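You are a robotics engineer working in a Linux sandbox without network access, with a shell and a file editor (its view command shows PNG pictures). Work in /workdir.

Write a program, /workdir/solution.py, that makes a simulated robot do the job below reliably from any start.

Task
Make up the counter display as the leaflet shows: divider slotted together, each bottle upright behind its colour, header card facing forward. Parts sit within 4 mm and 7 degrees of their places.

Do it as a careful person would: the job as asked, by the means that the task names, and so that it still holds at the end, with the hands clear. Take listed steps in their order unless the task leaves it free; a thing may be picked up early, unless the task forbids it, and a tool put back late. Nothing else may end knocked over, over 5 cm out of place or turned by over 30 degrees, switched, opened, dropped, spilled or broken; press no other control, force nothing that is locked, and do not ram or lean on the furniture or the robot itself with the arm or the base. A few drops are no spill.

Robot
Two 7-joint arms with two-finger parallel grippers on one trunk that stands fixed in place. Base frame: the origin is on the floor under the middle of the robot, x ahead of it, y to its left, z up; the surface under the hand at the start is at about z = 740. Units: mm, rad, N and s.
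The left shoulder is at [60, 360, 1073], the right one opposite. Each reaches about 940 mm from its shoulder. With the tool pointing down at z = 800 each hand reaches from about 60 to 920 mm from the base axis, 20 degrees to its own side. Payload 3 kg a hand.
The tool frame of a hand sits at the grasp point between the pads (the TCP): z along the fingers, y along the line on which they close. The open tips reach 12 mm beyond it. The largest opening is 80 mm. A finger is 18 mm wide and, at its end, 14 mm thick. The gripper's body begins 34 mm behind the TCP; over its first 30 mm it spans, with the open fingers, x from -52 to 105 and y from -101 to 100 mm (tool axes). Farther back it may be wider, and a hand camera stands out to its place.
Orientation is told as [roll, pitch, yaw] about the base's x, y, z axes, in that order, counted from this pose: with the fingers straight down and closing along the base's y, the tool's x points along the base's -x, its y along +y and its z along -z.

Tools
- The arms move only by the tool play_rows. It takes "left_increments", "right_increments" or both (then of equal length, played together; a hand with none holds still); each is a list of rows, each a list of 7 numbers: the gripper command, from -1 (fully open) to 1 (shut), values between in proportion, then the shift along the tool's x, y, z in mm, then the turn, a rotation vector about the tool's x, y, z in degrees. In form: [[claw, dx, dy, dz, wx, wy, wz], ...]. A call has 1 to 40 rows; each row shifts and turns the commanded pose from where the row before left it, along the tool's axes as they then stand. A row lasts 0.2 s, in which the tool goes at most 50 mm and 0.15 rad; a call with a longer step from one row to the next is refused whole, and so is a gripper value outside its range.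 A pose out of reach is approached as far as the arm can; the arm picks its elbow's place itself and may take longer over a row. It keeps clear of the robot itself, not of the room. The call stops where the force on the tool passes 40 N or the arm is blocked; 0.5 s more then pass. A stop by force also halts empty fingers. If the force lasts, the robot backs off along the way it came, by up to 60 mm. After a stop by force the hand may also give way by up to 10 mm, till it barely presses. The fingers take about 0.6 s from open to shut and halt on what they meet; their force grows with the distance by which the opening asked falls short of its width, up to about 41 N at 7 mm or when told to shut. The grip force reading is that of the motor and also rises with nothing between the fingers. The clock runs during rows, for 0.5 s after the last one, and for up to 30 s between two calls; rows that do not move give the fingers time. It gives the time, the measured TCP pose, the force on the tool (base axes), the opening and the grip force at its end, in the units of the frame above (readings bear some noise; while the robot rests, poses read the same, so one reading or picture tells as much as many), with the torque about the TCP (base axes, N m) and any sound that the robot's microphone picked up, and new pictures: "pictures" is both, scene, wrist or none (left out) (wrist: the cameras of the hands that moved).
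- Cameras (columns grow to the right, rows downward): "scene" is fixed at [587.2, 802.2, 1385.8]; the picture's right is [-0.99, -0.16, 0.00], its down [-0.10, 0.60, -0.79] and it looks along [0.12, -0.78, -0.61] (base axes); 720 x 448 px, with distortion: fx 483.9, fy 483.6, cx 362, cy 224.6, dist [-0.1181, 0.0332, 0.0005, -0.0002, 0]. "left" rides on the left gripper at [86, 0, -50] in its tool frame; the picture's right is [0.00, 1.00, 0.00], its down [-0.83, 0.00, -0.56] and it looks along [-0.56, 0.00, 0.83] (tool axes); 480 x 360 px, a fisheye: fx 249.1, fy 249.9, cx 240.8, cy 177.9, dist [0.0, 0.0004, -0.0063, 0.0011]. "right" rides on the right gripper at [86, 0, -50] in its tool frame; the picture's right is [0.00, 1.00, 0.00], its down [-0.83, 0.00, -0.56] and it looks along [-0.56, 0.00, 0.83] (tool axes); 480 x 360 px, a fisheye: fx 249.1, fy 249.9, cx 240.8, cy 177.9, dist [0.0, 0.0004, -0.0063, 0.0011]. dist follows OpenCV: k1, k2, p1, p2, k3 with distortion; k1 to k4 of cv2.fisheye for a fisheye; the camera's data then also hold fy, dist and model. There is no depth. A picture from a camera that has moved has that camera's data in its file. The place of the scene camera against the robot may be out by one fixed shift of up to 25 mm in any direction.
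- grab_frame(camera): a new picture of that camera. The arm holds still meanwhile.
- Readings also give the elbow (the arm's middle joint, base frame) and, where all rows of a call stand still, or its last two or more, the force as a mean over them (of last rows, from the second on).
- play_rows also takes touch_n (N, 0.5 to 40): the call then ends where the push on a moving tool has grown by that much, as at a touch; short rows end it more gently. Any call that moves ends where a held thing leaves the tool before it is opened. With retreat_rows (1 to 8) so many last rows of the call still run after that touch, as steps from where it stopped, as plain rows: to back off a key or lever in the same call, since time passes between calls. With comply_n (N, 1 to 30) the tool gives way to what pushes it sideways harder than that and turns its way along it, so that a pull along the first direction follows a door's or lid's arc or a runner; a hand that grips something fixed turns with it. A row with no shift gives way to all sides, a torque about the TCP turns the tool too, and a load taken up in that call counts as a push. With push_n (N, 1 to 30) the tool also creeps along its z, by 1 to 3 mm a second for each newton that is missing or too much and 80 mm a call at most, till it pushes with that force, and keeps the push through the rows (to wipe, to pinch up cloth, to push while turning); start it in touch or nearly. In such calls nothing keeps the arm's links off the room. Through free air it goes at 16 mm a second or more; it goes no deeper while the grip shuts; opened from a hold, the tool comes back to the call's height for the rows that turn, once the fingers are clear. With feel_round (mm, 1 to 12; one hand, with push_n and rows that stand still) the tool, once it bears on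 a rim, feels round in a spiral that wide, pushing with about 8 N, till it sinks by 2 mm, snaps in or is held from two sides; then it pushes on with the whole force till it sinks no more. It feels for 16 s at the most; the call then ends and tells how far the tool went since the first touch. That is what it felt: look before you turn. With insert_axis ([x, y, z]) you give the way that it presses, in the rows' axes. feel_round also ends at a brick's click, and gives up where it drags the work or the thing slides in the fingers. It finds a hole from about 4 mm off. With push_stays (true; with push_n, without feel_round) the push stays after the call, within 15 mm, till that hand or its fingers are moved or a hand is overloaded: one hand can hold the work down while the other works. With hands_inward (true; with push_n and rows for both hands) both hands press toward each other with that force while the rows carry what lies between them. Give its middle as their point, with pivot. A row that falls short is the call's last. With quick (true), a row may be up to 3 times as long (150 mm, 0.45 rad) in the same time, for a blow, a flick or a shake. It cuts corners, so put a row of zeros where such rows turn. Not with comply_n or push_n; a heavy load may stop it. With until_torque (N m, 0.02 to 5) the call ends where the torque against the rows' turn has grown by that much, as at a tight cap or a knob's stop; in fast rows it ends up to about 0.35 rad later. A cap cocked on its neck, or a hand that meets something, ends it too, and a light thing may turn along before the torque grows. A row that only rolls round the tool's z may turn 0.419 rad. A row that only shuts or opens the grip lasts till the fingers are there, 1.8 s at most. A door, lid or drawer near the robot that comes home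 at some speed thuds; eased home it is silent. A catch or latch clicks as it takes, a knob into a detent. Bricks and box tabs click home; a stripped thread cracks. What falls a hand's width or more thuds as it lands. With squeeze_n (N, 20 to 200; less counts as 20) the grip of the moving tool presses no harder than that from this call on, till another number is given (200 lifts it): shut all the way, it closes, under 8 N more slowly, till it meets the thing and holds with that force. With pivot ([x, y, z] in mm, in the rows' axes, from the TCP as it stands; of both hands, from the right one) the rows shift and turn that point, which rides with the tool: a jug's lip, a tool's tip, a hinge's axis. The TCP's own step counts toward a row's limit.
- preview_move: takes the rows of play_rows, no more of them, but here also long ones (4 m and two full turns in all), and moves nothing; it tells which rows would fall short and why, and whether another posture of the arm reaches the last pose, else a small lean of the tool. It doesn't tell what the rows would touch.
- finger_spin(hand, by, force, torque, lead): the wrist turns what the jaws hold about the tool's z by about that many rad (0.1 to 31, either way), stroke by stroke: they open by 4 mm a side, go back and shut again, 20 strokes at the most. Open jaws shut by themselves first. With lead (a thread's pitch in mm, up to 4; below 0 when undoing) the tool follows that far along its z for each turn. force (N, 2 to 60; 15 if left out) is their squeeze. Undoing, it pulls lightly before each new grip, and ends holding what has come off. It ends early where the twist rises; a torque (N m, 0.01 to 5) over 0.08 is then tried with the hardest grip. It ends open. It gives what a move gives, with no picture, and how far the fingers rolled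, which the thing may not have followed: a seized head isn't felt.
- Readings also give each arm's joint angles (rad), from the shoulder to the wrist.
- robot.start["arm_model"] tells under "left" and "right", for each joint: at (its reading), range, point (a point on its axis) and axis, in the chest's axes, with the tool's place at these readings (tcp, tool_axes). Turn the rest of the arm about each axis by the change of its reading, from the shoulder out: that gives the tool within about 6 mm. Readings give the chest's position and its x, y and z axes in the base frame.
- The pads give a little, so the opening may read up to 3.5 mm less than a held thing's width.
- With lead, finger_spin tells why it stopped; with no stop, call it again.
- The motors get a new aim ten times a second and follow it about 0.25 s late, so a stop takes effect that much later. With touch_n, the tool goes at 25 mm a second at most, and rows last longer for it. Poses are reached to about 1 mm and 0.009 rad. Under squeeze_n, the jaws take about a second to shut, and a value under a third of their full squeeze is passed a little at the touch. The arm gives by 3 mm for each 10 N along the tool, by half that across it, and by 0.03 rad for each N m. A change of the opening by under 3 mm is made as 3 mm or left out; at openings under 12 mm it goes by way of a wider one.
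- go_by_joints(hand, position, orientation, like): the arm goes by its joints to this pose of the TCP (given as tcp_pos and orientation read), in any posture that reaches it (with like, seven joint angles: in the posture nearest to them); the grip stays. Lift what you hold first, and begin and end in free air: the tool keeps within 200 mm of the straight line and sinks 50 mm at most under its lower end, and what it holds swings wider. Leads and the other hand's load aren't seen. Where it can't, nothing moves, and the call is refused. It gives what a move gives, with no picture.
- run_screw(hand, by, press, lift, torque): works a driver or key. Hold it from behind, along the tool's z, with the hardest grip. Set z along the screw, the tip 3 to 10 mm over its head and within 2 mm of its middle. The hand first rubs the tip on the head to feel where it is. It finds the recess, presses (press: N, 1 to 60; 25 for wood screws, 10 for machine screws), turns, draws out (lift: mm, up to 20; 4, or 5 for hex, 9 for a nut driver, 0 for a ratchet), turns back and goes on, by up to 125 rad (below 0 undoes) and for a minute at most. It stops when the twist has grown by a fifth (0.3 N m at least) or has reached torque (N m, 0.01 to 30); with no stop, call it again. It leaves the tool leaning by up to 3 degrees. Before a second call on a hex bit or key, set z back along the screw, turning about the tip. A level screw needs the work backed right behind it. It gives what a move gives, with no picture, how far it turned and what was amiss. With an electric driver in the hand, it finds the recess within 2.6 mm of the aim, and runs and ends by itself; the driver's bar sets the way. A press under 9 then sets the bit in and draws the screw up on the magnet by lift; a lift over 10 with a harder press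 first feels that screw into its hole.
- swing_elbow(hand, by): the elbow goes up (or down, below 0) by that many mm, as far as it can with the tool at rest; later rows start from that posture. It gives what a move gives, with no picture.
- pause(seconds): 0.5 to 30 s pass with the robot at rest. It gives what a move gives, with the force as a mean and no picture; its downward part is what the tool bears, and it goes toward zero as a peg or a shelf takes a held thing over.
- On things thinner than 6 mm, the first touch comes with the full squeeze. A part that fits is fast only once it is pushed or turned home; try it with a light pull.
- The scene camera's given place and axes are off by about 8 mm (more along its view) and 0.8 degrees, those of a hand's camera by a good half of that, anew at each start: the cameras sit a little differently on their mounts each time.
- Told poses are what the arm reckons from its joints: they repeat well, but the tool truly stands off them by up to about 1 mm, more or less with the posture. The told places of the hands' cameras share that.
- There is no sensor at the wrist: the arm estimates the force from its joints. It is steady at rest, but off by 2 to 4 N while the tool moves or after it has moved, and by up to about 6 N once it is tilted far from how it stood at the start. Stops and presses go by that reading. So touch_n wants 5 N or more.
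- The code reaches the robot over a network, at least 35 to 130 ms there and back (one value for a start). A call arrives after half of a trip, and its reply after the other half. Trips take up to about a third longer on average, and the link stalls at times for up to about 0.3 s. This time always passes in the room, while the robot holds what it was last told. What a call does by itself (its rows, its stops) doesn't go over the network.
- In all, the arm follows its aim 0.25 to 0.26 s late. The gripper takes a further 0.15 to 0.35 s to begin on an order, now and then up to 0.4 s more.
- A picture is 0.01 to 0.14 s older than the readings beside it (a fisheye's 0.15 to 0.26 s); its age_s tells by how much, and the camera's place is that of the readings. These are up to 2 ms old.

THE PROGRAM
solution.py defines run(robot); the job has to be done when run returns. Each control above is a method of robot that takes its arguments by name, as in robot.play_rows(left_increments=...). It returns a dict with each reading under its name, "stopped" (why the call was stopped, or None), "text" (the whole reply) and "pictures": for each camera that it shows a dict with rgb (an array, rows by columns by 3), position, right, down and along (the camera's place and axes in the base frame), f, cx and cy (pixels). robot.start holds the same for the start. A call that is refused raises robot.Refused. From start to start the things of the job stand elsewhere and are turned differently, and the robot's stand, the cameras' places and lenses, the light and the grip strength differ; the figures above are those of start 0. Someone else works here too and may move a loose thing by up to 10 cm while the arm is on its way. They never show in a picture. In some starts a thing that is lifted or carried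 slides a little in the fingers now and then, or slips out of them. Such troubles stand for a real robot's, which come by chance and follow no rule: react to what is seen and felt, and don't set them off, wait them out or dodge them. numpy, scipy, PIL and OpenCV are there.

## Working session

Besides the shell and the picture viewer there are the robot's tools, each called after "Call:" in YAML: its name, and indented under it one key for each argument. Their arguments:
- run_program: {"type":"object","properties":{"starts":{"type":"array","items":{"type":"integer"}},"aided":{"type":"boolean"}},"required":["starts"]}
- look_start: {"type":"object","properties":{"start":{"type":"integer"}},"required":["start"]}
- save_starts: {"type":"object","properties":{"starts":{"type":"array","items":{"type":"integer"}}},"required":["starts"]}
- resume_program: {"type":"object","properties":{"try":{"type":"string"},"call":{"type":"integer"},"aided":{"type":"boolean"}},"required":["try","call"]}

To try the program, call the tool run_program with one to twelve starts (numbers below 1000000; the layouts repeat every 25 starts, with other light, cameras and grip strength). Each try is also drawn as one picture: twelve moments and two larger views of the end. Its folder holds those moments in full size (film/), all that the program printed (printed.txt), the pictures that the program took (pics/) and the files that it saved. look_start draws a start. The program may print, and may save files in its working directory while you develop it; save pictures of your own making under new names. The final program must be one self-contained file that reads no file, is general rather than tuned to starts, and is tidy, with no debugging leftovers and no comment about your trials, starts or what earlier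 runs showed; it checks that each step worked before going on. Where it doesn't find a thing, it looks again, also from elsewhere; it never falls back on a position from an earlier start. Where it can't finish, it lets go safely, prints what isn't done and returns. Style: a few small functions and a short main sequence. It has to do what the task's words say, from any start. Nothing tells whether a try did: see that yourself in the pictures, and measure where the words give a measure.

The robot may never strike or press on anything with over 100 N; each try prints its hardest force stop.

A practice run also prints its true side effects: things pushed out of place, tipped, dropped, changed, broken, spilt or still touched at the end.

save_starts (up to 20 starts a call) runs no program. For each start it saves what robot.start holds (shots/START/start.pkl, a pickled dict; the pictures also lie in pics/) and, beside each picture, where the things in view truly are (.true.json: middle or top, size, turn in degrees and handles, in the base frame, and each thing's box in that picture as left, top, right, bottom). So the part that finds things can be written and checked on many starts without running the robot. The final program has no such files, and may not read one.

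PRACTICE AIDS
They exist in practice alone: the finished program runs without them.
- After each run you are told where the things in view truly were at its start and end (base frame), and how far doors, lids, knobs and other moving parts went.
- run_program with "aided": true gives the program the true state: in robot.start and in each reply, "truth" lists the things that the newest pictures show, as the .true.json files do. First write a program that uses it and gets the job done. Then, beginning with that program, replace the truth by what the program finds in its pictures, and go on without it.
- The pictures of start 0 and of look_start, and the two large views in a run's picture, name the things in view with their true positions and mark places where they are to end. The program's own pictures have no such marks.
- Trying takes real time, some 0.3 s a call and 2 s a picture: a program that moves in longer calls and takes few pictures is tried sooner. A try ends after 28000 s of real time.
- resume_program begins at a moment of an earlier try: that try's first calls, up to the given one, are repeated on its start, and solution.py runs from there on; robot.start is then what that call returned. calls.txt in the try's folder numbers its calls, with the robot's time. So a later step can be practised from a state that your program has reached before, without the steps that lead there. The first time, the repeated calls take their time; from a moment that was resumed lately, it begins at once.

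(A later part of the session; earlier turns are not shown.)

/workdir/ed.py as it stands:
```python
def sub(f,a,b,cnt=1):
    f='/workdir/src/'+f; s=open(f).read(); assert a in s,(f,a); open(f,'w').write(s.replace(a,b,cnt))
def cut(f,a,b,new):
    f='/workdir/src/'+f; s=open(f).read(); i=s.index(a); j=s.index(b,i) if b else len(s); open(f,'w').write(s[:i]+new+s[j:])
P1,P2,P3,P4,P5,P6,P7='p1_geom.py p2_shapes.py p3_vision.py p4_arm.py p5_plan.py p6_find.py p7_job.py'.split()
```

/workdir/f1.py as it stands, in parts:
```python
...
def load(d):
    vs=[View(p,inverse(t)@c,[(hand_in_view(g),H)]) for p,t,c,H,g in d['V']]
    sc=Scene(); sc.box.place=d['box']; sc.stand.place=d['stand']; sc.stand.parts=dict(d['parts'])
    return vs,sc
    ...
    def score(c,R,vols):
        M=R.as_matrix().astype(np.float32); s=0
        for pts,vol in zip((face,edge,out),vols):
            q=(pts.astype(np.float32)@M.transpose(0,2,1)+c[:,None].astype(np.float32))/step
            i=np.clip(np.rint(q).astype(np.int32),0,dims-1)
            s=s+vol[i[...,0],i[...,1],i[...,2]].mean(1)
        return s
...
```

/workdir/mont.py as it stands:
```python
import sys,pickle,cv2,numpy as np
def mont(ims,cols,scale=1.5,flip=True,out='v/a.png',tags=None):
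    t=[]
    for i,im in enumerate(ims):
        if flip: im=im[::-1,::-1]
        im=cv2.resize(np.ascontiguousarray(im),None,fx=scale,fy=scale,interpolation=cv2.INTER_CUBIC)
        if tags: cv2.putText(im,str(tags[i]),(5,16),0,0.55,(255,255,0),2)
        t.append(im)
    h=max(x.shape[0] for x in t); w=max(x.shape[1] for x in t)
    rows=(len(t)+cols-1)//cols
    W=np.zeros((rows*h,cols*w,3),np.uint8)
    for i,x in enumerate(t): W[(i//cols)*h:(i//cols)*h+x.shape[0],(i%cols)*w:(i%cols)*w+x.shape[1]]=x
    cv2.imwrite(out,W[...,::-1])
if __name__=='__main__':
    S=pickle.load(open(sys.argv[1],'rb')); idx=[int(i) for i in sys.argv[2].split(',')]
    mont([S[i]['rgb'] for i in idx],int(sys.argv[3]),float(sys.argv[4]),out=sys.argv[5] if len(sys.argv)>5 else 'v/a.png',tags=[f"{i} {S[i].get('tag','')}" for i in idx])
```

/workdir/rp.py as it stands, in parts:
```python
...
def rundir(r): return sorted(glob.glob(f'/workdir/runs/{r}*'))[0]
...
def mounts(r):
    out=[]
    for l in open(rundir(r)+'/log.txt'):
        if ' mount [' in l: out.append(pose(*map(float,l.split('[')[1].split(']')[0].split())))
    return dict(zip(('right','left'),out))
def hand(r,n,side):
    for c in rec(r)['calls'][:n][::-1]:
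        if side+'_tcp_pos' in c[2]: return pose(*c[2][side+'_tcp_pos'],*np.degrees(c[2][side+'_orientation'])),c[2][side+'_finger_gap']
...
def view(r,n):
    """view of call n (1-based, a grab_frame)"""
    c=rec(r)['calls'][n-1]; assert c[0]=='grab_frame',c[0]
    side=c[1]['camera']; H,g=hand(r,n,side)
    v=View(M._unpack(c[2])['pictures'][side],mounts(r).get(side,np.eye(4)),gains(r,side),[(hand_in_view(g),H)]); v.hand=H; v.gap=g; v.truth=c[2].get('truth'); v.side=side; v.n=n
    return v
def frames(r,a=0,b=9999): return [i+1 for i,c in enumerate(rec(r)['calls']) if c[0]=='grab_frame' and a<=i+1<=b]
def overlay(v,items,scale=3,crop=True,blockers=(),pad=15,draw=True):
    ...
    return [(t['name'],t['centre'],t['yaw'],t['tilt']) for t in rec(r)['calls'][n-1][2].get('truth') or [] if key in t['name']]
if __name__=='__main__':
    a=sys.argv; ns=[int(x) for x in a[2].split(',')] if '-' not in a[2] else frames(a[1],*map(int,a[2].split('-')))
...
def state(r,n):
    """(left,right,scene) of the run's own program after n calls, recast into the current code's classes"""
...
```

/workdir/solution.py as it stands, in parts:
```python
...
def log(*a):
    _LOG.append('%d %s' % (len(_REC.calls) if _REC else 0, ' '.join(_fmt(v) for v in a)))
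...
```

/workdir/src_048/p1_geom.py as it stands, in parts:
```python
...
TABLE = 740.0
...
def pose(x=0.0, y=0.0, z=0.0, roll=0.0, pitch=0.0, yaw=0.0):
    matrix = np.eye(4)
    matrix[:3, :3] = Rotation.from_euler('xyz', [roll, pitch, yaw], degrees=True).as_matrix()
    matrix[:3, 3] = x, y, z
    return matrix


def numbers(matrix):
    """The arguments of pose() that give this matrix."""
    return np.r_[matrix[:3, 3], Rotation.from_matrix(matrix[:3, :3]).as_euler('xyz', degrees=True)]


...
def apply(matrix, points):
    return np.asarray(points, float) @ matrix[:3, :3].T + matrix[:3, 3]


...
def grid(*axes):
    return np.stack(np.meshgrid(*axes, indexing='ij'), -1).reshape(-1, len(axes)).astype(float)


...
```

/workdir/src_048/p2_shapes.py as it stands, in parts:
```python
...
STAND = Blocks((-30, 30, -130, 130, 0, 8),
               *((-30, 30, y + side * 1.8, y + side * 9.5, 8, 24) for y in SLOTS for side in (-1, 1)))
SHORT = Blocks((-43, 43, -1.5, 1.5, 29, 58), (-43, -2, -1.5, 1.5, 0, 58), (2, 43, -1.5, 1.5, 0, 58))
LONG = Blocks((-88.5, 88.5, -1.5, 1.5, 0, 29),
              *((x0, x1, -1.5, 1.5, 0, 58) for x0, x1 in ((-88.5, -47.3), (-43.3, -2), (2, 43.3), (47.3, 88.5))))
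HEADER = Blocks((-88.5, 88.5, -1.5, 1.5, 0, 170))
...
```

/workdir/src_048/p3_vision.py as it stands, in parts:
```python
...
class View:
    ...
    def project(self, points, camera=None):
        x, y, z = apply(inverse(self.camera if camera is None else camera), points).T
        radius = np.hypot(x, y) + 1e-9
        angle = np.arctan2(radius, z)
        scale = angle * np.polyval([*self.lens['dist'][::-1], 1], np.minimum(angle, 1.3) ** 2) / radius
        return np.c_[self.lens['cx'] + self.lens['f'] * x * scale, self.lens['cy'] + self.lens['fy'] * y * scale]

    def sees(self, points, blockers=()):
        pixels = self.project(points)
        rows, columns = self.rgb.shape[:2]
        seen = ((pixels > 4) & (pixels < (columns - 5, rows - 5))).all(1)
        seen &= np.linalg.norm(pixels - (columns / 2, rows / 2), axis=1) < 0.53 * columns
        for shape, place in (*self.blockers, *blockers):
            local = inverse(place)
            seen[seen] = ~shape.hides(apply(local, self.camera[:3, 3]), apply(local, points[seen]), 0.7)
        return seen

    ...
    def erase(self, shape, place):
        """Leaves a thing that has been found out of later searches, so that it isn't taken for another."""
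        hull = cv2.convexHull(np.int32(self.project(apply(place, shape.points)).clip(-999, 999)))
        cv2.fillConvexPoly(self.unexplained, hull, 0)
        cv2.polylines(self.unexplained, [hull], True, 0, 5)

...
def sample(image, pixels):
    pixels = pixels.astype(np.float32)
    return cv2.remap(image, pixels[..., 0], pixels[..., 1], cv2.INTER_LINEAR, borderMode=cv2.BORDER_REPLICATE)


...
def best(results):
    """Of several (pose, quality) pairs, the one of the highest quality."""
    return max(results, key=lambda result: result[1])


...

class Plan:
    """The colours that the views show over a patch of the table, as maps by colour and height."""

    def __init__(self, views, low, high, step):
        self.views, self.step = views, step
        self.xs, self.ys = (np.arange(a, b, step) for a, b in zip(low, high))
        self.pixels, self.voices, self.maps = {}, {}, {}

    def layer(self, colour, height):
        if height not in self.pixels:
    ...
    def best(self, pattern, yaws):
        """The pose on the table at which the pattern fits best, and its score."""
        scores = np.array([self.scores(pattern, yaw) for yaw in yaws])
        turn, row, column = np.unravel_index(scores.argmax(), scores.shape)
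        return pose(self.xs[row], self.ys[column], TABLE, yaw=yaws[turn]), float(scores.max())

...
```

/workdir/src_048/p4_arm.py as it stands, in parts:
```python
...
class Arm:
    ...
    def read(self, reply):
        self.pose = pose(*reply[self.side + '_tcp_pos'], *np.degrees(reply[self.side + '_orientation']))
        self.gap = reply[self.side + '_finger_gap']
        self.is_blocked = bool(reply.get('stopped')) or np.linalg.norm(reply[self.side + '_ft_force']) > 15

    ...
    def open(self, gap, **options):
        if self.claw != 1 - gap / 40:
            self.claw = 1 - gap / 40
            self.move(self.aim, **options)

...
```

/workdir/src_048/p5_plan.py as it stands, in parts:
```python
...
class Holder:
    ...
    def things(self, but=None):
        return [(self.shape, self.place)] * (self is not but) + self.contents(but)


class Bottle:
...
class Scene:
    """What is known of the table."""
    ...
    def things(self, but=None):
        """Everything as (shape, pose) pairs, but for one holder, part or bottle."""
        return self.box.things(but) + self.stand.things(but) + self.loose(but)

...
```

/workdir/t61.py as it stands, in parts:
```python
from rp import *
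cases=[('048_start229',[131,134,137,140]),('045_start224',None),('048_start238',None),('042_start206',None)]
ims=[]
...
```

```bash
cd /workdir && cat > t62.py <<'E'
from rp import *
import os,time
def getstate(r,n):
    f=f'st_{r}_{n}.pk2'
    if not os.path.exists(f):
        sc=state(r,n); pickle.dump(dict(box=(sc.box.place,sc.box.parts),stand=(sc.stand.place,sc.stand.parts),bottles=[(b.colour,b.place) for b in sc.bottles],fix=sc.fixtures,spots=sc.spots),open(f,'wb'))
    d=pickle.load(open(f,'rb')); sc=Scene(); sc.box.place,sc.box.parts=d['box']; sc.stand.place,sc.stand.parts=d['stand']; sc.bottles=[Bottle(*b) for b in d['bottles']]; sc.fixtures,sc.spots=d['fix'],d['spots']; return sc
CASES=[('048_start229',LONG),('045_start224',LONG),('048_start238',HEADER),('042_start206',HEADER),('043_start205',HEADER),('054_start228',HEADER),('045_start221',LONG),('044_start211',SHORT),('040_start39',SHORT)]
def case(r):
    n=int([l for l in open(rundir(r)+'/log.txt') if ' fallen ' in l][0].split()[0])
    return n,getstate(r,n-1),[view(r,k) for k in frames(r,n-24,n)[-8:]]
if __name__=='__main__':
    for r,sh in CASES:
        try:
            n,sc,vs=case(r); print(r,n,list(sc.box.parts)[:5],list(sc.stand.parts),[l.strip()[:90] for l in open(rundir(r)+'/log.txt') if ' fallen ' in l][0])
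        except Exception as e: print(r,repr(e))
E
timeout 570 python t62.py
```

```text
048_start229 146 [] ['short strip 1', 'short strip 2', 'short strip 3', 'header'] 146 fallen [623.0 -170.0 740.0 0.0 0.0 40.0] 0.40
045_start224 167 [] ['short strip 1', 'short strip 2', 'short strip 3', 'header'] 167 fallen [680.0 125.0 740.0 0.0 0.0 70.0] 0.57
048_start238 579 ['long strip', 'short strip 1', 'short strip 2', 'short strip 3', (0, 3)] [] 579 fallen [795.0 20.0 740.0 0.0 0.0 105.0] 0.58
042_start206 819 ['long strip', 'short strip 1', 'short strip 2', 'short strip 3', (0, 3)] [] 819 fallen [694.7 130.0 740.0 0.0 0.0 150.0] 0.42
043_start205 363 ['long strip', 'short strip 1', 'short strip 2', 'short strip 3'] [] 363 fallen [670.0 35.0 740.0 0.0 0.0 165.0] 0.54
054_start228 581 ['long strip', 'short strip 1', 'short strip 2', 'short strip 3', (0, 2)] [] 581 fallen [770.0 -315.0 740.0 0.0 0.0 175.0] 0.30
045_start221 400 ['long strip', 'short strip 1'] ['short strip 3', 'header'] 400 fallen [710.0 215.0 740.0 0.0 0.0 115.0] 0.51
044_start211 216 [] ['short strip 1', 'short strip 2', 'short strip 3', 'header'] 216 fallen [470.0 160.0 740.0 0.0 0.0 90.0] 0.34
040_start39 220 ['long strip', 'short strip 1'] ['short strip 3', 'header'] 220 fallen [1020.0 -420.0 740.0 0.0 0.0 90.0] 0.60
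```

```bash
cd /workdir && python - <<'E'
from ed import *
sub(P3,"""class Plan:
""","""class CardSearch:
    \"\"\"Finds a card in any pose: where the views show its colours just inside its outline, and others just outside.\"\"\"

    def __init__(self, views, shape):
        self.views, self.shape, self.height = views, shape, shape.high[:, 2].max()
        self.random, self.maps = np.random.default_rng(0), []
        for view in views:
            masks = np.dstack([view.masks[colour] for colour in ('brown', 'yellow', 'white')])
            evidence = np.where(masks > 0, 0.3 + 0.7 * view.unexplained[..., None], -1)
            in_frame = cv2.circle(np.zeros_like(view.warmth), np.array(masks.shape[1::-1]) // 2, int(0.53 * masks.shape[1]), 1, -1)
            self.maps.append(cv2.GaussianBlur(evidence * np.pad(in_frame[4:-4, 4:-4], 4)[..., None], (0, 0), 1))

    def scores(self, places, margin):
        half, levels = self.shape.half_length, np.array([0.25, 0.5, 0.85] if self.shape is HEADER else [0.5]) * self.height
        xs, zs = np.linspace(margin - half, half - margin, 6), np.r_[margin, levels, self.height - margin]
        inside = grid(xs, [0], zs)
        outside = np.r_[grid(xs, [0], [-margin, self.height + margin]), grid([-half - margin, half + margin], [0], zs)]
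        local, weights = np.r_[inside, outside], np.r_[np.full(len(inside), 1 / len(inside)), np.full(len(outside), -0.7 / len(outside))]
        printed = (self.shape is HEADER) * np.where(local[:, 2] < 110, 1, 2)
        points, total = local @ places[:, :3, :3].swapaxes(1, 2) + places[:, None, :3, 3], 0
        for view, evidence in zip(self.views, self.maps):
            shows_front = ((places[:, :3, 3] - view.camera[:3, 3]) * places[:, :3, 1]).sum(1) > 0
            seen = sample(evidence, view.project(points.reshape(-1, 3)).reshape(len(places), -1, 2))
            total += np.take_along_axis(seen, np.outer(shows_front, printed)[..., None], 2)[..., 0] @ weights
        return total / len(self.views) - np.maximum(TABLE - points[:, :len(inside), 2].min(1), 0) / 50

    def scattered(self, middles, turns):
        places = np.tile(np.eye(4), (len(middles), 1, 1))
        places[:, :3, :3], places[:, :3, 3] = turns, middles
        return places @ pose(z=-self.height / 2)

    def climb(self, places, margins):
        \"\"\"The best pose that small random changes of these lead to, and its score.\"\"\"
        for margin in margins:
            scores = self.scores(places, margin)
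            places = places[scores.argsort()[-max(len(places) // 2, 12):]]
            for _ in range(25):
                steps = self.random.normal(size=(8 * len(places), 6)) * self.random.uniform(0.1, 1, (8 * len(places), 1)) * margin
                middles = np.repeat(places, 8, 0) @ pose(z=self.height / 2)
                turns = middles[:, :3, :3] @ Rotation.from_rotvec(steps[:, 3:] / (self.height / 2, 70, self.shape.half_length)).as_matrix()
                trials = self.scattered(middles[:, :3, 3] + steps[:, :3], turns)
                trials[::8] = places
                places = trials[self.scores(trials, margin).reshape(-1, 8).argmax(1) + 8 * np.arange(len(places))]
        return best(zip(places, self.scores(places, margins[-1])))

    def among(self, middles):
        \"\"\"The best pose with the card's middle near one of these points, and its score.\"\"\"
        shown = sum(sample(evidence, view.project(middles).reshape(-1, 1, 2)[:32000])[:, 0, :1 + (self.shape is HEADER)].max(1)
                    for view, evidence in zip(self.views, self.maps))
        middles = np.repeat(middles[shown.argsort()[-600:]], 50, 0)
        places = self.scattered(middles, Rotation.random(len(middles), self.random).as_matrix())
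        return self.climb(places[self.scores(places, 10).argsort()[-200:]], (10, 7, 4))


class Plan:
""")
E
cat > t63.py <<'E'
from t62 import *
ims=[]
for r,sh in CASES:
    if len(sys.argv)>1 and not any(a in r for a in sys.argv[1:]): continue
    n,sc,vs=case(r); t=time.time()
    erase(vs,[t for t in sc.things() if t[0] in (STAND,SHORT,LONG)])
    pts=np.array([h.place[:2,3] for h in (sc.box,sc.stand)]); lo,hi=pts.min(0)-230,pts.max(0)+230
    mid=grid(np.arange(lo[0],hi[0],14),np.arange(lo[1],hi[1],14),TABLE+np.arange(2,130,14))
    P,s=CardSearch(vs,sh).among(mid)
    c=apply(P,(0,0,sh.high[:,2].max()/2))
    print(r,len(mid),np.round(c),np.round(numbers(P)[3:]),round(s,2),round(time.time()-t,1))
    best3=sorted(vs,key=lambda v:-v.sees(apply(P,sh.points)).mean()*abs((v.camera[:3,3]-c)@P[:3,1])/np.linalg.norm(v.camera[:3,3]-c)**2)
    for v in best3[0],best3[2]: 
        im=overlay(v,[(sh,P)],3); k=300/max(im.shape[:2]); im=cv2.resize(im,None,fx=k,fy=k,interpolation=cv2.INTER_AREA); ims.append(cv2.copyMakeBorder(im,0,300-im.shape[0],0,300-im.shape[1],0))
mont(ims,6,0.72,True,'/workdir/v/a.png')
E
python t63.py
```

```text
048_start229 23370 [607. -95. 834.] [-91. -90. 135.] 0.63 1.5
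045_start224 17490 [680. 122. 775.] [ -85.  -21. -103.] 1.19 1.3
048_start238 16660 [765.  37. 802.] [138.  -0. 107.] 0.68 1.8
042_start206 21600 [1073. -236.  850.] [-162.  -24.  163.] 0.33 1.9
043_start205 18620 [666.  74. 785.] [103.   2. 156.] 0.89 2.0
054_start228 21840 [709.   1. 755.] [-80.   0. -96.] 0.71 1.8
045_start221 21060 [639. 360. 744.] [ 97.   0. -15.] 0.49 1.3
044_start211 21320 [595. 101. 787.] [-178.  -17.  -30.] 0.51 1.3
040_start39 17480 [612. 191. 753.] [-87.   9. 173.] 0.39 1.3
```

View /workdir/v/a.png

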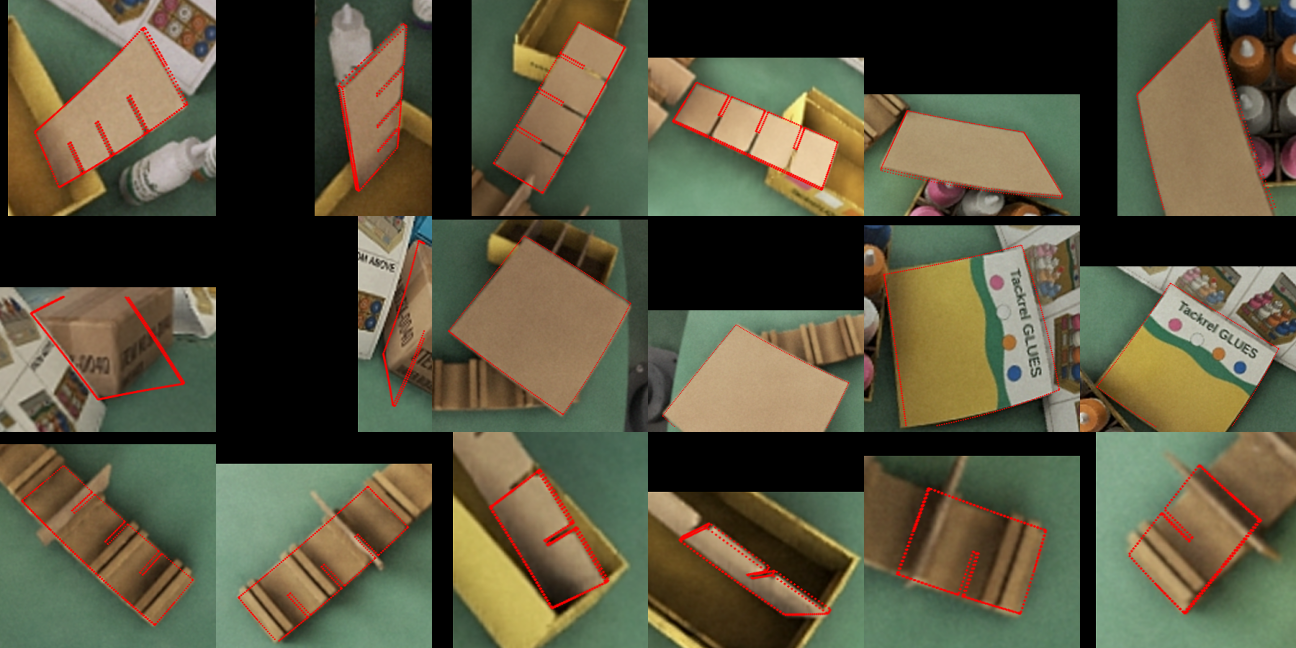

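```bash
cd /workdir && python - <<'E'
from ed import *
cut(P3,"class CardSearch:","class Plan:","""class CardSearch:
    \"\"\"Finds a card in any pose: where the views show an even face in its colours, edges round it and other colours beyond.

    The poses are those of the card's middle.
    \"\"\"

    def __init__(self, views, shape):
        self.views, self.shape, self.half_size = views, shape, shape.high.max(0) * (1, 0, 0.5)
        self.random, self.maps = np.random.default_rng(0), []
        for view in views:
            colours = np.dstack([view.masks[colour] for colour in ('brown', 'yellow', 'white')])
            slope = np.linalg.norm(np.gradient(view.smooth, axis=(0, 1)), axis=(0, 3)) / (view.smooth.mean(2) + 20)
            evidence = np.dstack([np.where(colours, 0.3 + 0.7 * view.unexplained[..., None], -1), slope / (slope + 0.1)])
            in_frame = view.in_frame(grid(*map(np.arange, slope.shape))[:, ::-1]).reshape(*slope.shape, 1)
            self.maps.append(cv2.GaussianBlur(np.float32(evidence * in_frame), (0, 0), 0.8))

    def pattern(self, margin):
        \"\"\"Points of the card, and the weight of each map at each, as seen from the back and from the front.\"\"\"
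        face = grid(np.linspace(-1, 1, 7), [0], (-1, -0.5, 0, 0.75, 1) if self.shape is HEADER else (-1, 0, 1))
        rim = np.r_[grid(np.linspace(-0.8, 0.8, 5), [0], (-1, 1)), grid((-1, 1), [0], np.linspace(-0.7, 0.7, 3))]
        points = np.r_[face * (self.half_size - margin), rim * (self.half_size + margin), rim * self.half_size]
        counts = len(face), len(rim), len(rim)
        for_colour, for_edge = (np.repeat(np.divide(each, counts), counts) for each in ((1, -0.5, 0), (-0.8, 0, 0.8)))
        printed = (self.shape is HEADER) * np.where(points[:, 2] < 25, 1, 2)
        return points, np.array([np.c_[np.eye(3)[colours] * for_colour[:, None], for_edge] for colours in (0 * printed, printed)])

    def scores(self, places, margin):
        local, weights = self.pattern(margin)
        points, total = local @ places[:, :3, :3].swapaxes(1, 2) + places[:, None, :3, 3], 0
        for view, evidence in zip(self.views, self.maps):
            shows_front = ((places[:, :3, 3] - view.camera[:3, 3]) * places[:, :3, 1]).sum(1) > 0
            seen = sample(evidence, view.project(points.reshape(-1, 3)).reshape(len(places), -1, 2))
            total += (seen * weights[shows_front.astype(int)]).sum((1, 2))
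        return total / len(self.views) - np.maximum(TABLE - margin - points[..., 2].min(1), 0) / 50

    def climb(self, places, margins):
        \"\"\"The best pose that ever smaller random changes of these lead to, and its score.\"\"\"
        for margin in margins:
            places = places[self.scores(places, margin).argsort()[-3 * margin ** 2:]]
            for _ in range(30):
                trials = np.repeat(places, 8, 0)
                steps = self.random.normal(size=(len(trials), 6)) * self.random.uniform(0, margin, (len(trials), 1))
                steps[::8] = 0
                trials[:, :3, 3] += steps[:, :3]
                trials[:, :3, :3] = trials[:, :3, :3] @ Rotation.from_rotvec(steps[:, 3:] / self.half_size[[2, 0, 0]]).as_matrix()
                places = trials[self.scores(trials, margin).reshape(-1, 8).argmax(1) + np.arange(0, len(trials), 8)]
        return best(zip(places, self.scores(places, margins[-1])))

    def around(self, point, radius):
        \"\"\"The card's best pose within this distance of a point, and its score.\"\"\"
        middles = grid(*(np.linspace(each - radius, each + radius, 42) for each in point[:2]), TABLE + np.arange(2, 130, 9))
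        shown = sum(sample(evidence, view.project(middles)[None])[0, :, :1 + (self.shape is HEADER)].max(1)
                    for view, evidence in zip(self.views, self.maps))
        places = np.tile(np.eye(4), (30000, 1, 1))
        places[:, :3, 3] = self.random.choice(middles[shown.argsort()[-1000:]], len(places))
        places[:, :3, :3] = Rotation.random(len(places), self.random).as_matrix()
        middle, score = self.climb(places, (9, 6, 4, 2))
        return middle @ pose(z=-self.half_size[2]), score


""")
sub(P3,"""    def sees(self, points, blockers=()):
        pixels = self.project(points)
        rows, columns = self.rgb.shape[:2]
        seen = ((pixels > 4) & (pixels < (columns - 5, rows - 5))).all(1)
        seen &= np.linalg.norm(pixels - (columns / 2, rows / 2), axis=1) < 0.53 * columns
""","""    def in_frame(self, pixels):
        rows, columns = self.rgb.shape[:2]
        inside = ((pixels > 4) & (pixels < (columns - 5, rows - 5))).all(1)
        return inside & (np.linalg.norm(pixels - (columns / 2, rows / 2), axis=1) < 0.53 * columns)

    def sees(self, points, blockers=()):
        seen = self.in_frame(self.project(points))
""")
s=open('t63.py').read()
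i=s.index("    pts=");j=s.index("    c=apply")
s=s[:i]+"""    k=max(int(l.split()[0]) for l in open(rundir(r)+'/log.txt') if int(l.split()[0])<n and ('slipped out of the left' in l or 'held up' in l or "isn't in its" in l))
    P,s=CardSearch(vs,sh).around(hand(r,k,'left')[0][:3,3],240)
"""+s[j:]
s=s.replace("len(mid),","")
open('t63.py','w').write(s)
E
sed -i "s/('045_start221',LONG),('044_start211',SHORT)/('045_start221',SHORT),('044_start211',LONG)/" t62.py; python t63.py
```

```text
048_start229 [607. -96. 832.] [ -30.   90. -165.] 0.44 3.2
045_start224 [680. 122. 774.] [ -87.  -21. -103.] 0.95 3.3
048_start238 [764.  38. 803.] [ 42.  -0. -73.] 0.56 5.4
042_start206 [659. 120. 805.] [ 140.    0. -164.] 0.35 6.0
043_start205 [666.  74. 784.] [ 77.  -2. -25.] 0.82 4.2
054_start228 [708.   1. 753.] [-80.   1. -97.] 0.72 4.5
045_start221 [693. 203. 770.] [  0.   1. -58.] 0.58 3.6
044_start211 [632.  77. 796.] [-178.  -13.  -33.] 0.53 4.0
040_start39 [700. 173. 747.] [-83.  -2.  -9.] 0.28 3.3
```

View /workdir/v/a.png

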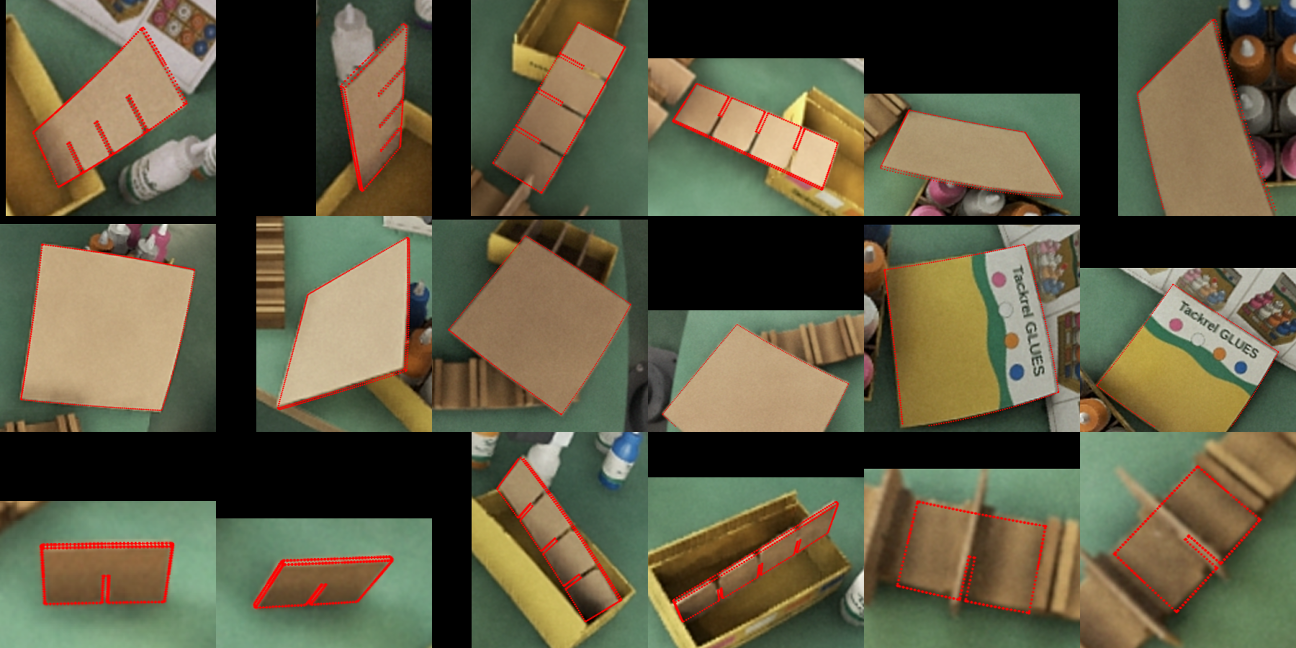

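```bash
cd /workdir && wc -l src/*.py && cat build.py && ls
```

```text
  153 src/p1_geom.py
   95 src/p2_shapes.py
  319 src/p3_vision.py
  185 src/p4_arm.py
  258 src/p5_plan.py
  303 src/p6_find.py
  615 src/p7_job.py
 1928 total
import sys,glob,os
src=''.join(open(f).read() for f in sorted(glob.glob('/workdir/src/p*.py')))
rp=(f'/workdir/runs/{sys.argv[1]}/rec.pkl',int(sys.argv[2])) if len(sys.argv)>2 else None
extra=open(os.environ['X']).read() if 'X' in os.environ else ''
open('/workdir/solution.py','w').write(src+open('/workdir/harness.txt').read()+f'_REPLAY = {rp!r}\n'+extra)
compile(open('/workdir/solution.py').read(),'s','exec')
ba0.py
bots.pkl
build.py
cal10.pkl
cal4.npy
cards.pkl
core.py
dev.py
e1.py
e10.py
e2.py
e3.py
e4.py
e5.py
e6.py
e7.py
e8.py
e9.py
ed.py
ex1.py
ex2.py
ex3.py
ex4.py
ex5.py
ex6.py
f1.py
f2.py
fallen.pkl
far.pkl
far1.pkl
far2.pkl
far3.pkl
far4.pkl
harness.txt
lg
lib0.py
lib1.py
lyv.pkl
mk.py
mk2.py
mk3.py
mk4.py
mk5.py
mont.py
o0.txt
o1.txt
pics
rect.py
replay.py
rp.py
runs
shots
solution.py
src
src_020
src_025
src_026
src_031
src_036
src_040
src_042pre
src_045
src_048
st7.pkl
st_022_start7_680.pkl
st_031_start21_227.pkl
st_031_start9_211.pkl
st_040_start39_219.pk2
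st_041_start28_326.pkl
st_041_start30_622.pkl
st_041_start30_836.pkl
st_042_start206_818.pk2
st_043_start205_362.pk2
st_044_start211_215.pk2
st_045_start221_399.pk2
st_045_start224_166.pk2
st_048_start229_145.pk2
st_048_start238_578.pk2
st_054_start228_580.pk2
stands.pkl
start0
state.py
summ.py
sv
sv.py
sv2.pkl
t1.py
t10.py
t11.py
t12.py
t13.py
t14.py
t15.py
t16.py
t17.py
t18.py
t19.py
t2.py
t20.py
t21.py
t22.py
t23.py
t24.py
t25.py
t26.py
t27.py
t3.py
t30.py
t31.py
t32.py
t33.py
t34.py
t35.py
t36.py
t37.py
t38.py
t39.py
t4.py
t40.py
t41.py
t42.py
t43.py
t44.py
t45.py
t46.py
t47.py
t48.py
t49.py
t5.py
t50.py
t51.py
t52.py
t53.py
t54.py
t55.py
t56.py
t57.py
t58.py
t59.py
t6.py
t60.py
t61.py
t62.py
t63.py
t7.py
t8.py
t9.py
t_a.py
t_b.py
t_c.py
tr.py
v
x1.txt
x2.txt
x3.txt
x4.txt
x5.txt
x6.txt
x7.txt
x8.txt
x8a.txt
xc.txt
xd.txt
xs.txt
xx.txt
```

```bash
cd /workdir && cat src/p1_geom.py src/p2*.py
```

```text
"""Makes up the counter display: divider, bottles behind their colours, header card.

Lengths are in mm and angles in degrees. Poses are 4 x 4 matrices. A hand's frame sits at its TCP
with z up along the wrist, y along the closing line and the camera on its -x side. A thing's frame
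sits at the middle of its underside, with x along its length and its front toward -y.
"""
import contextlib
import itertools

import cv2
import numpy as np
from scipy.ndimage import maximum_filter1d, minimum_filter1d, uniform_filter1d
from scipy.optimize import least_squares
from scipy.spatial import KDTree
from scipy.spatial.transform import Rotation

TABLE = 740.0
X, Y, Z, ROLL, PITCH, YAW = range(6)
ON_TABLE = (X, Y, YAW)


# ---------------------------------------------------------------- geometry

def pose(x=0.0, y=0.0, z=0.0, roll=0.0, pitch=0.0, yaw=0.0):
    matrix = np.eye(4)
    matrix[:3, :3] = Rotation.from_euler('xyz', [roll, pitch, yaw], degrees=True).as_matrix()
    matrix[:3, 3] = x, y, z
    return matrix


def numbers(matrix):
    """The arguments of pose() that give this matrix."""
    return np.r_[matrix[:3, 3], Rotation.from_matrix(matrix[:3, :3]).as_euler('xyz', degrees=True)]


def inverse(matrix):
    return np.linalg.inv(matrix)


def apply(matrix, points):
    return np.asarray(points, float) @ matrix[:3, :3].T + matrix[:3, 3]


def wrap(angle):
    return (angle + 180) % 360 - 180


def heading(matrix):
    """How far a pose, or each of several, is turned about the vertical, apart from its lean."""
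    return np.degrees(np.arctan2(matrix[..., 1, 0] - matrix[..., 0, 1], matrix[..., 0, 0] + matrix[..., 1, 1]))


def is_upright(matrix):
    return matrix[2, 2] > 0.998


def apart(first, second):
    return np.linalg.norm((first - second)[:3, 3])


def at_height(matrix, height):
    return pose(z=height - matrix[2, 3]) @ matrix


def grid(*axes):
    return np.stack(np.meshgrid(*axes, indexing='ij'), -1).reshape(-1, len(axes)).astype(float)


def ring(radius, height, count=12):
    angles = np.arange(count) * 2 * np.pi / count
    return np.c_[radius * np.cos(angles), radius * np.sin(angles), np.full(count, height)]


class Blocks:
    """A rigid shape made of blocks, each given as (x0, x1, y0, y1, z0, z1)."""

    def __init__(self, *blocks):
        limits = np.array(blocks, float).reshape(-1, 3, 2)
        self.low, self.high = limits.min(2), limits.max(2)
        self.points, self.tangents = self._edges()
        self.half_length = self.high[:, 0].max()

    def _edges(self, spacing=2.5):
        points, tangents = [], []
        for low, high, axis in ((*block, axis) for block in zip(self.low, self.high) for axis in range(3)):
            count = max(int((high[axis] - low[axis]) / spacing), 3)
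            along = low[axis] + (np.arange(count) + 0.5) * (high[axis] - low[axis]) / count
            across = [k for k in range(3) if k != axis]
            nudges = np.insert(grid([-0.1, 0.1], [-0.1, 0.1]), axis, 0, 1)
            for corner in grid(*zip(low[across], high[across])):
                line = np.insert(np.tile(corner, (count, 1)), axis, along, 1)
                is_crease = sum(self.depth(line + nudge) > 0 for nudge in nudges) % 2 == 1
                points.append(line[is_crease])
                tangents.append(np.tile(np.eye(3)[axis], (is_crease.sum(), 1)))
        return np.concatenate(points), np.concatenate(tangents)

    def depth(self, points):
        """How far each point lies inside the shape (below 0: outside)."""
        return np.minimum(points[..., None, :] - self.low, self.high - points[..., None, :]).min(-1).max(-1)

    def hides(self, eye, points, margin=-0.1):
        rays = (points - eye)[:, None, :] + 1e-9
        first, second = (self.low - margin - eye) / rays, (self.high + margin - eye) / rays
        enter, leave = np.minimum(first, second).max(2), np.maximum(first, second).min(2)
        return ((enter < leave) & (enter < 1) & (leave > 0)).any(1)

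    def outline(self, eye):
        seen = ~self.hides(eye, self.points)
        return self.points[seen], self.tangents[seen]


class Lathe:
    """A round shape given by its profile of (radius, height) and the circles that show on it."""

    def __init__(self, profile, circles):
        self.profile = np.array(profile, float)
        self.circles = circles
        self.points = np.concatenate([ring(radius, height, 8) for radius, height in self.profile])

    def hides(self, eye, points, margin=-0.3):
        heights = np.arange(0.5, self.profile[-1, 1], 1.5)
        radii = np.interp(heights, self.profile[:, 1], self.profile[:, 0]) + margin
        rays = points - eye
        share = (heights - eye[2]) / (rays[:, 2:] + 1e-9)
        off_axis = np.hypot(eye[0] + share * rays[:, :1], eye[1] + share * rays[:, 1:2])
        return ((off_axis < radii) & (share > 0) & (share < 1)).any(1)

    def outline(self, eye):
        points, tangents = [], []
        bearing, distance = np.arctan2(eye[1], eye[0]), np.hypot(eye[0], eye[1])
        for (r0, z0), (r1, z1) in zip(self.profile, self.profile[1:]):
            share = np.arange(1, z1 - z0 - 0.5, 1.5)[:, None] / max(z1 - z0, 1)
            cosine = (r0 + (r1 - r0) / max(z1 - z0, 1) * (eye[2] - z0)) / distance
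            for side in (-1, 1) if abs(cosine) < 1 else ():
                angle = bearing + side * np.arccos(cosine)
                foot, top = (np.array([r * np.cos(angle), r * np.sin(angle), z]) for r, z in ((r0, z0), (r1, z1)))
                points.append(foot + share * (top - foot))
                tangents.append(np.tile((top - foot) / np.linalg.norm(top - foot), (len(share), 1)))
        for index, (radius, height) in enumerate(self.profile[:-1]):
            circle = ring(radius, height, int(4 * radius))
            outward, above = circle[:, :2] @ eye[:2] / radius - radius, eye[2] - height
            (r0, z0), (r1, z1) = self.profile[index - 1] if index else (0, 0), self.profile[index + 1]
            is_rim = ((height - z0) * outward > (radius - r0) * above) != ((z1 - height) * outward > (r1 - radius) * above)
            points.append(circle[is_rim & (height > 70)])
            tangents.append(np.cross([0, 0, 1 / radius], points[-1]))
        for radius, height in self.circles:
            points.append(ring(radius, height, int(4 * radius)))
            tangents.append(np.cross([0, 0, 1 / radius], points[-1]))
        points, tangents = np.concatenate(points), np.concatenate(tangents)
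        seen = ~self.hides(eye, points)
        return points[seen], tangents[seen]


# ---------------------------------------------------------------- the things and the hand

BOX = Blocks((-92.5, 92.5, -50.5, 50.5, 0, 4), (-92.5, 92.5, -50.5, -47.5, 0, 50), (-92.5, 92.5, 40.5, 43.5, 0, 50),
             (-92.5, -89.5, -50.5, 50.5, 0, 50), (89.5, 92.5, -50.5, 50.5, 0, 50), (-89.5, 89.5, 47.5, 50.5, 0, 62))
FLOOR, RIM, MIDLINE, PITCH_OF_CELLS, POCKET = 4.0, 50.0, -3.5, 45.3, 45.5
COLUMNS = PITCH_OF_CELLS * np.array([-1.5, -0.5, 0.5, 1.5])
ROWS = MIDLINE + 22.75, MIDLINE - 22.75

SLOTS = -110, -55, 0, 55, 110
STAND = Blocks((-30, 30, -130, 130, 0, 8),
               *((-30, 30, y + side * 1.8, y + side * 9.5, 8, 24) for y in SLOTS for side in (-1, 1)))
SHORT = Blocks((-43, 43, -1.5, 1.5, 29, 58), (-43, -2, -1.5, 1.5, 0, 58), (2, 43, -1.5, 1.5, 0, 58))
LONG = Blocks((-88.5, 88.5, -1.5, 1.5, 0, 29),
              *((x0, x1, -1.5, 1.5, 0, 58) for x0, x1 in ((-88.5, -47.3), (-43.3, -2), (2, 43.3), (47.3, 88.5))))
HEADER = Blocks((-88.5, 88.5, -1.5, 1.5, 0, 170))
BOTTLE = Lathe([(18, 0), (20, 3), (20, 71), (18.5, 77), (14.4, 81.5), (14.4, 97), (5.8, 97.1), (2.3, 114)],
               [(19.5, 2.5), (20.2, 20.7), (20.2, 56.7), (14.4, 97), (5.8, 97.2), (2.3, 114)])
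COLOURS = 'pink', 'white', 'orange', 'blue'
BOTTLE_COLOURS = *COLOURS, 'purple'

# Where each part stands in the stand, where it belongs in the box, and where the hand holds it.
# Cards are held deep between the fingers, so that they aren't lost if they slide.
CARDS = {'short strip 1': SHORT, 'short strip 2': SHORT, 'short strip 3': SHORT, 'long strip': LONG, 'header': HEADER}
PLACES = {'long strip': pose(0, MIDLINE, FLOOR), 'header': pose(0, POCKET, FLOOR),
          'short strip 1': pose(0, MIDLINE, FLOOR, yaw=90),
          'short strip 2': pose(-PITCH_OF_CELLS, MIDLINE, FLOOR, yaw=90),
          'short strip 3': pose(PITCH_OF_CELLS, MIDLINE, FLOOR, yaw=90)}
GRIPS = {SHORT: pose(21, 0, 32), LONG: pose(56, 0, 32), HEADER: pose(-40, 0, 143), BOTTLE: pose(0, 0, 93.5)}
NOZZLE_GRIP = pose(0, 0, 110)

# A bottle on its side and a strip laid flat, in a frame on the table under their middle.
LYING, FLAT = pose(-57, 0, 20, pitch=90), pose(0, 29, 1.5, roll=90)

# The header stands too close behind the long strip for the hand. Slid aside, it rests with one corner on the table.
HEADER_ASIDE = pose(-30, SLOTS[4], 8, pitch=-3.3) @ pose(-50)

# The room that a hand needs on its way down, and the room that the box needs while it is slid.
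HAND_ROOM = Blocks((-32, 32, -112, 112, 31, 400), (-44, 44, -112, 112, 42, 400), (0, 63, -34, 34, 42, 400),
                   (-116, 0, -31, 31, 30, 400), (-19, 19, -48, 48, -14, 400))
BOX_ROOM = Blocks((-104, 104, -62, 62, -200, 400))

# The room that a load needs on its way, also if it slides between the fingers and a card swings down.
LOAD_ROOMS = {SHORT: Blocks((-75, 75, -18, 18, -62, 70)), LONG: Blocks((-115, 125, -18, 18, -136, 70)),
              HEADER: Blocks((-175, 130, -18, 18, -69, 180)), BOTTLE: Blocks((-44, 44, -34, 34, -20, 120))}


def hand_in_view(gap):
    """What a hand's own camera sees of it at this opening: the palm and the fingers."""
    half = gap / 2
    fingers = [(-width, width, side * half, side * (half + thick), low, high) for side in (-1, 1)
               for width, thick, low, high in ((10, 16, -12, 8), (11, 22, 8, 16), (12, 30, 16, 34))]
    return Blocks((-20, 20, -101, 101, 34, 105), *fingers)


def border(half_length, half_width, height):
    return np.r_[grid(np.arange(-half_length, half_length + 1, 8), [-half_width, half_width], [height]),
                 grid([-half_length, half_length], np.arange(-half_width, half_width + 1, 8), [height])]


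# Colour patterns: (colour, weight, points at one height). A point is 'clear' if any view shows the table through it.
BOX_PATTERN = [*(('yellow', 0.5, grid(np.arange(-84, 85, 8), np.arange(-42, 43, 7), [z])) for z in (5, 45)),
               *(('yellow', -0.5, border(104, 62, z)) for z in (5, 45))]
STAND_PATTERN = [('brown', 0.25, grid(np.arange(-24, 25, 8), np.arange(-124, 101, 8), [5])),
                 ('clear', 0.25, border(46, 146, 0)), ('brown', -0.15, border(42, 142, 5)),
                 ('brown', 0.1, grid(np.arange(-36, 37, 8), SLOTS[:3], [55])),
                 ('brown', -0.25, grid(np.arange(-36, 37, 8), SLOTS[:3], [130])),
                 ('brown', 0.08, grid(np.arange(-80, 81, 8), SLOTS[3:4], [55])),
                 ('yellow', 0.25, grid(np.arange(-80, 81, 8), SLOTS[4:], [75])),
                 ('white', 0.08, grid(np.arange(-80, 81, 8), SLOTS[4:], [160]))]


def standing_pattern(colour):
    return [(colour, 0.5, ring(13, 66)), (colour, 0.4, ring(9, 88)), ('white', 0.1, ring(2, 104)),
            ('table', -0.5, ring(10, 6)), ('clear', -0.3, ring(7, 76)), (colour, -0.3, ring(30, 66, 24)),
            ('clear', 0.2, ring(32, 0, 24)), ('clear', 0.4, ring(30, 66, 24))]


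def lying_pattern(colour):
    def stripe(start, end):
        return grid(np.arange(start, end, 5), [-7, 0, 7], [26])

    def sides(margin):
        heights = np.r_[3, 9, 15, np.arange(33, 115 if margin > 0 else 97, 4)]
        radii = np.interp(heights, *BOTTLE.profile.T[::-1]) + margin
        return np.c_[np.tile(heights - 57, 2), np.r_[radii, -radii], np.full(2 * len(heights), 20)]

    around = np.r_[sides(7), grid([-67], np.arange(-16, 17, 4), [20])]
    return [(colour, 0.25, stripe(-52, -41)), ('white', 0.2, stripe(-22, -6)), (colour, 0.5, stripe(6, 37)),
            ('table', -0.6, sides(-4)), ('clear', -0.2, sides(-9)), (colour, -0.3, around), ('clear', 0.55, around)]


def flat_pattern(strip):
    return [('brown', 0.5, grid(np.arange(6 - strip.half_length, strip.half_length - 5, 6), np.arange(-24, 25, 6), [3])),
            ('clear', 0.3, border(strip.half_length + 10, 39, 0)), ('brown', -0.3, border(strip.half_length + 10, 39, 0))]
```

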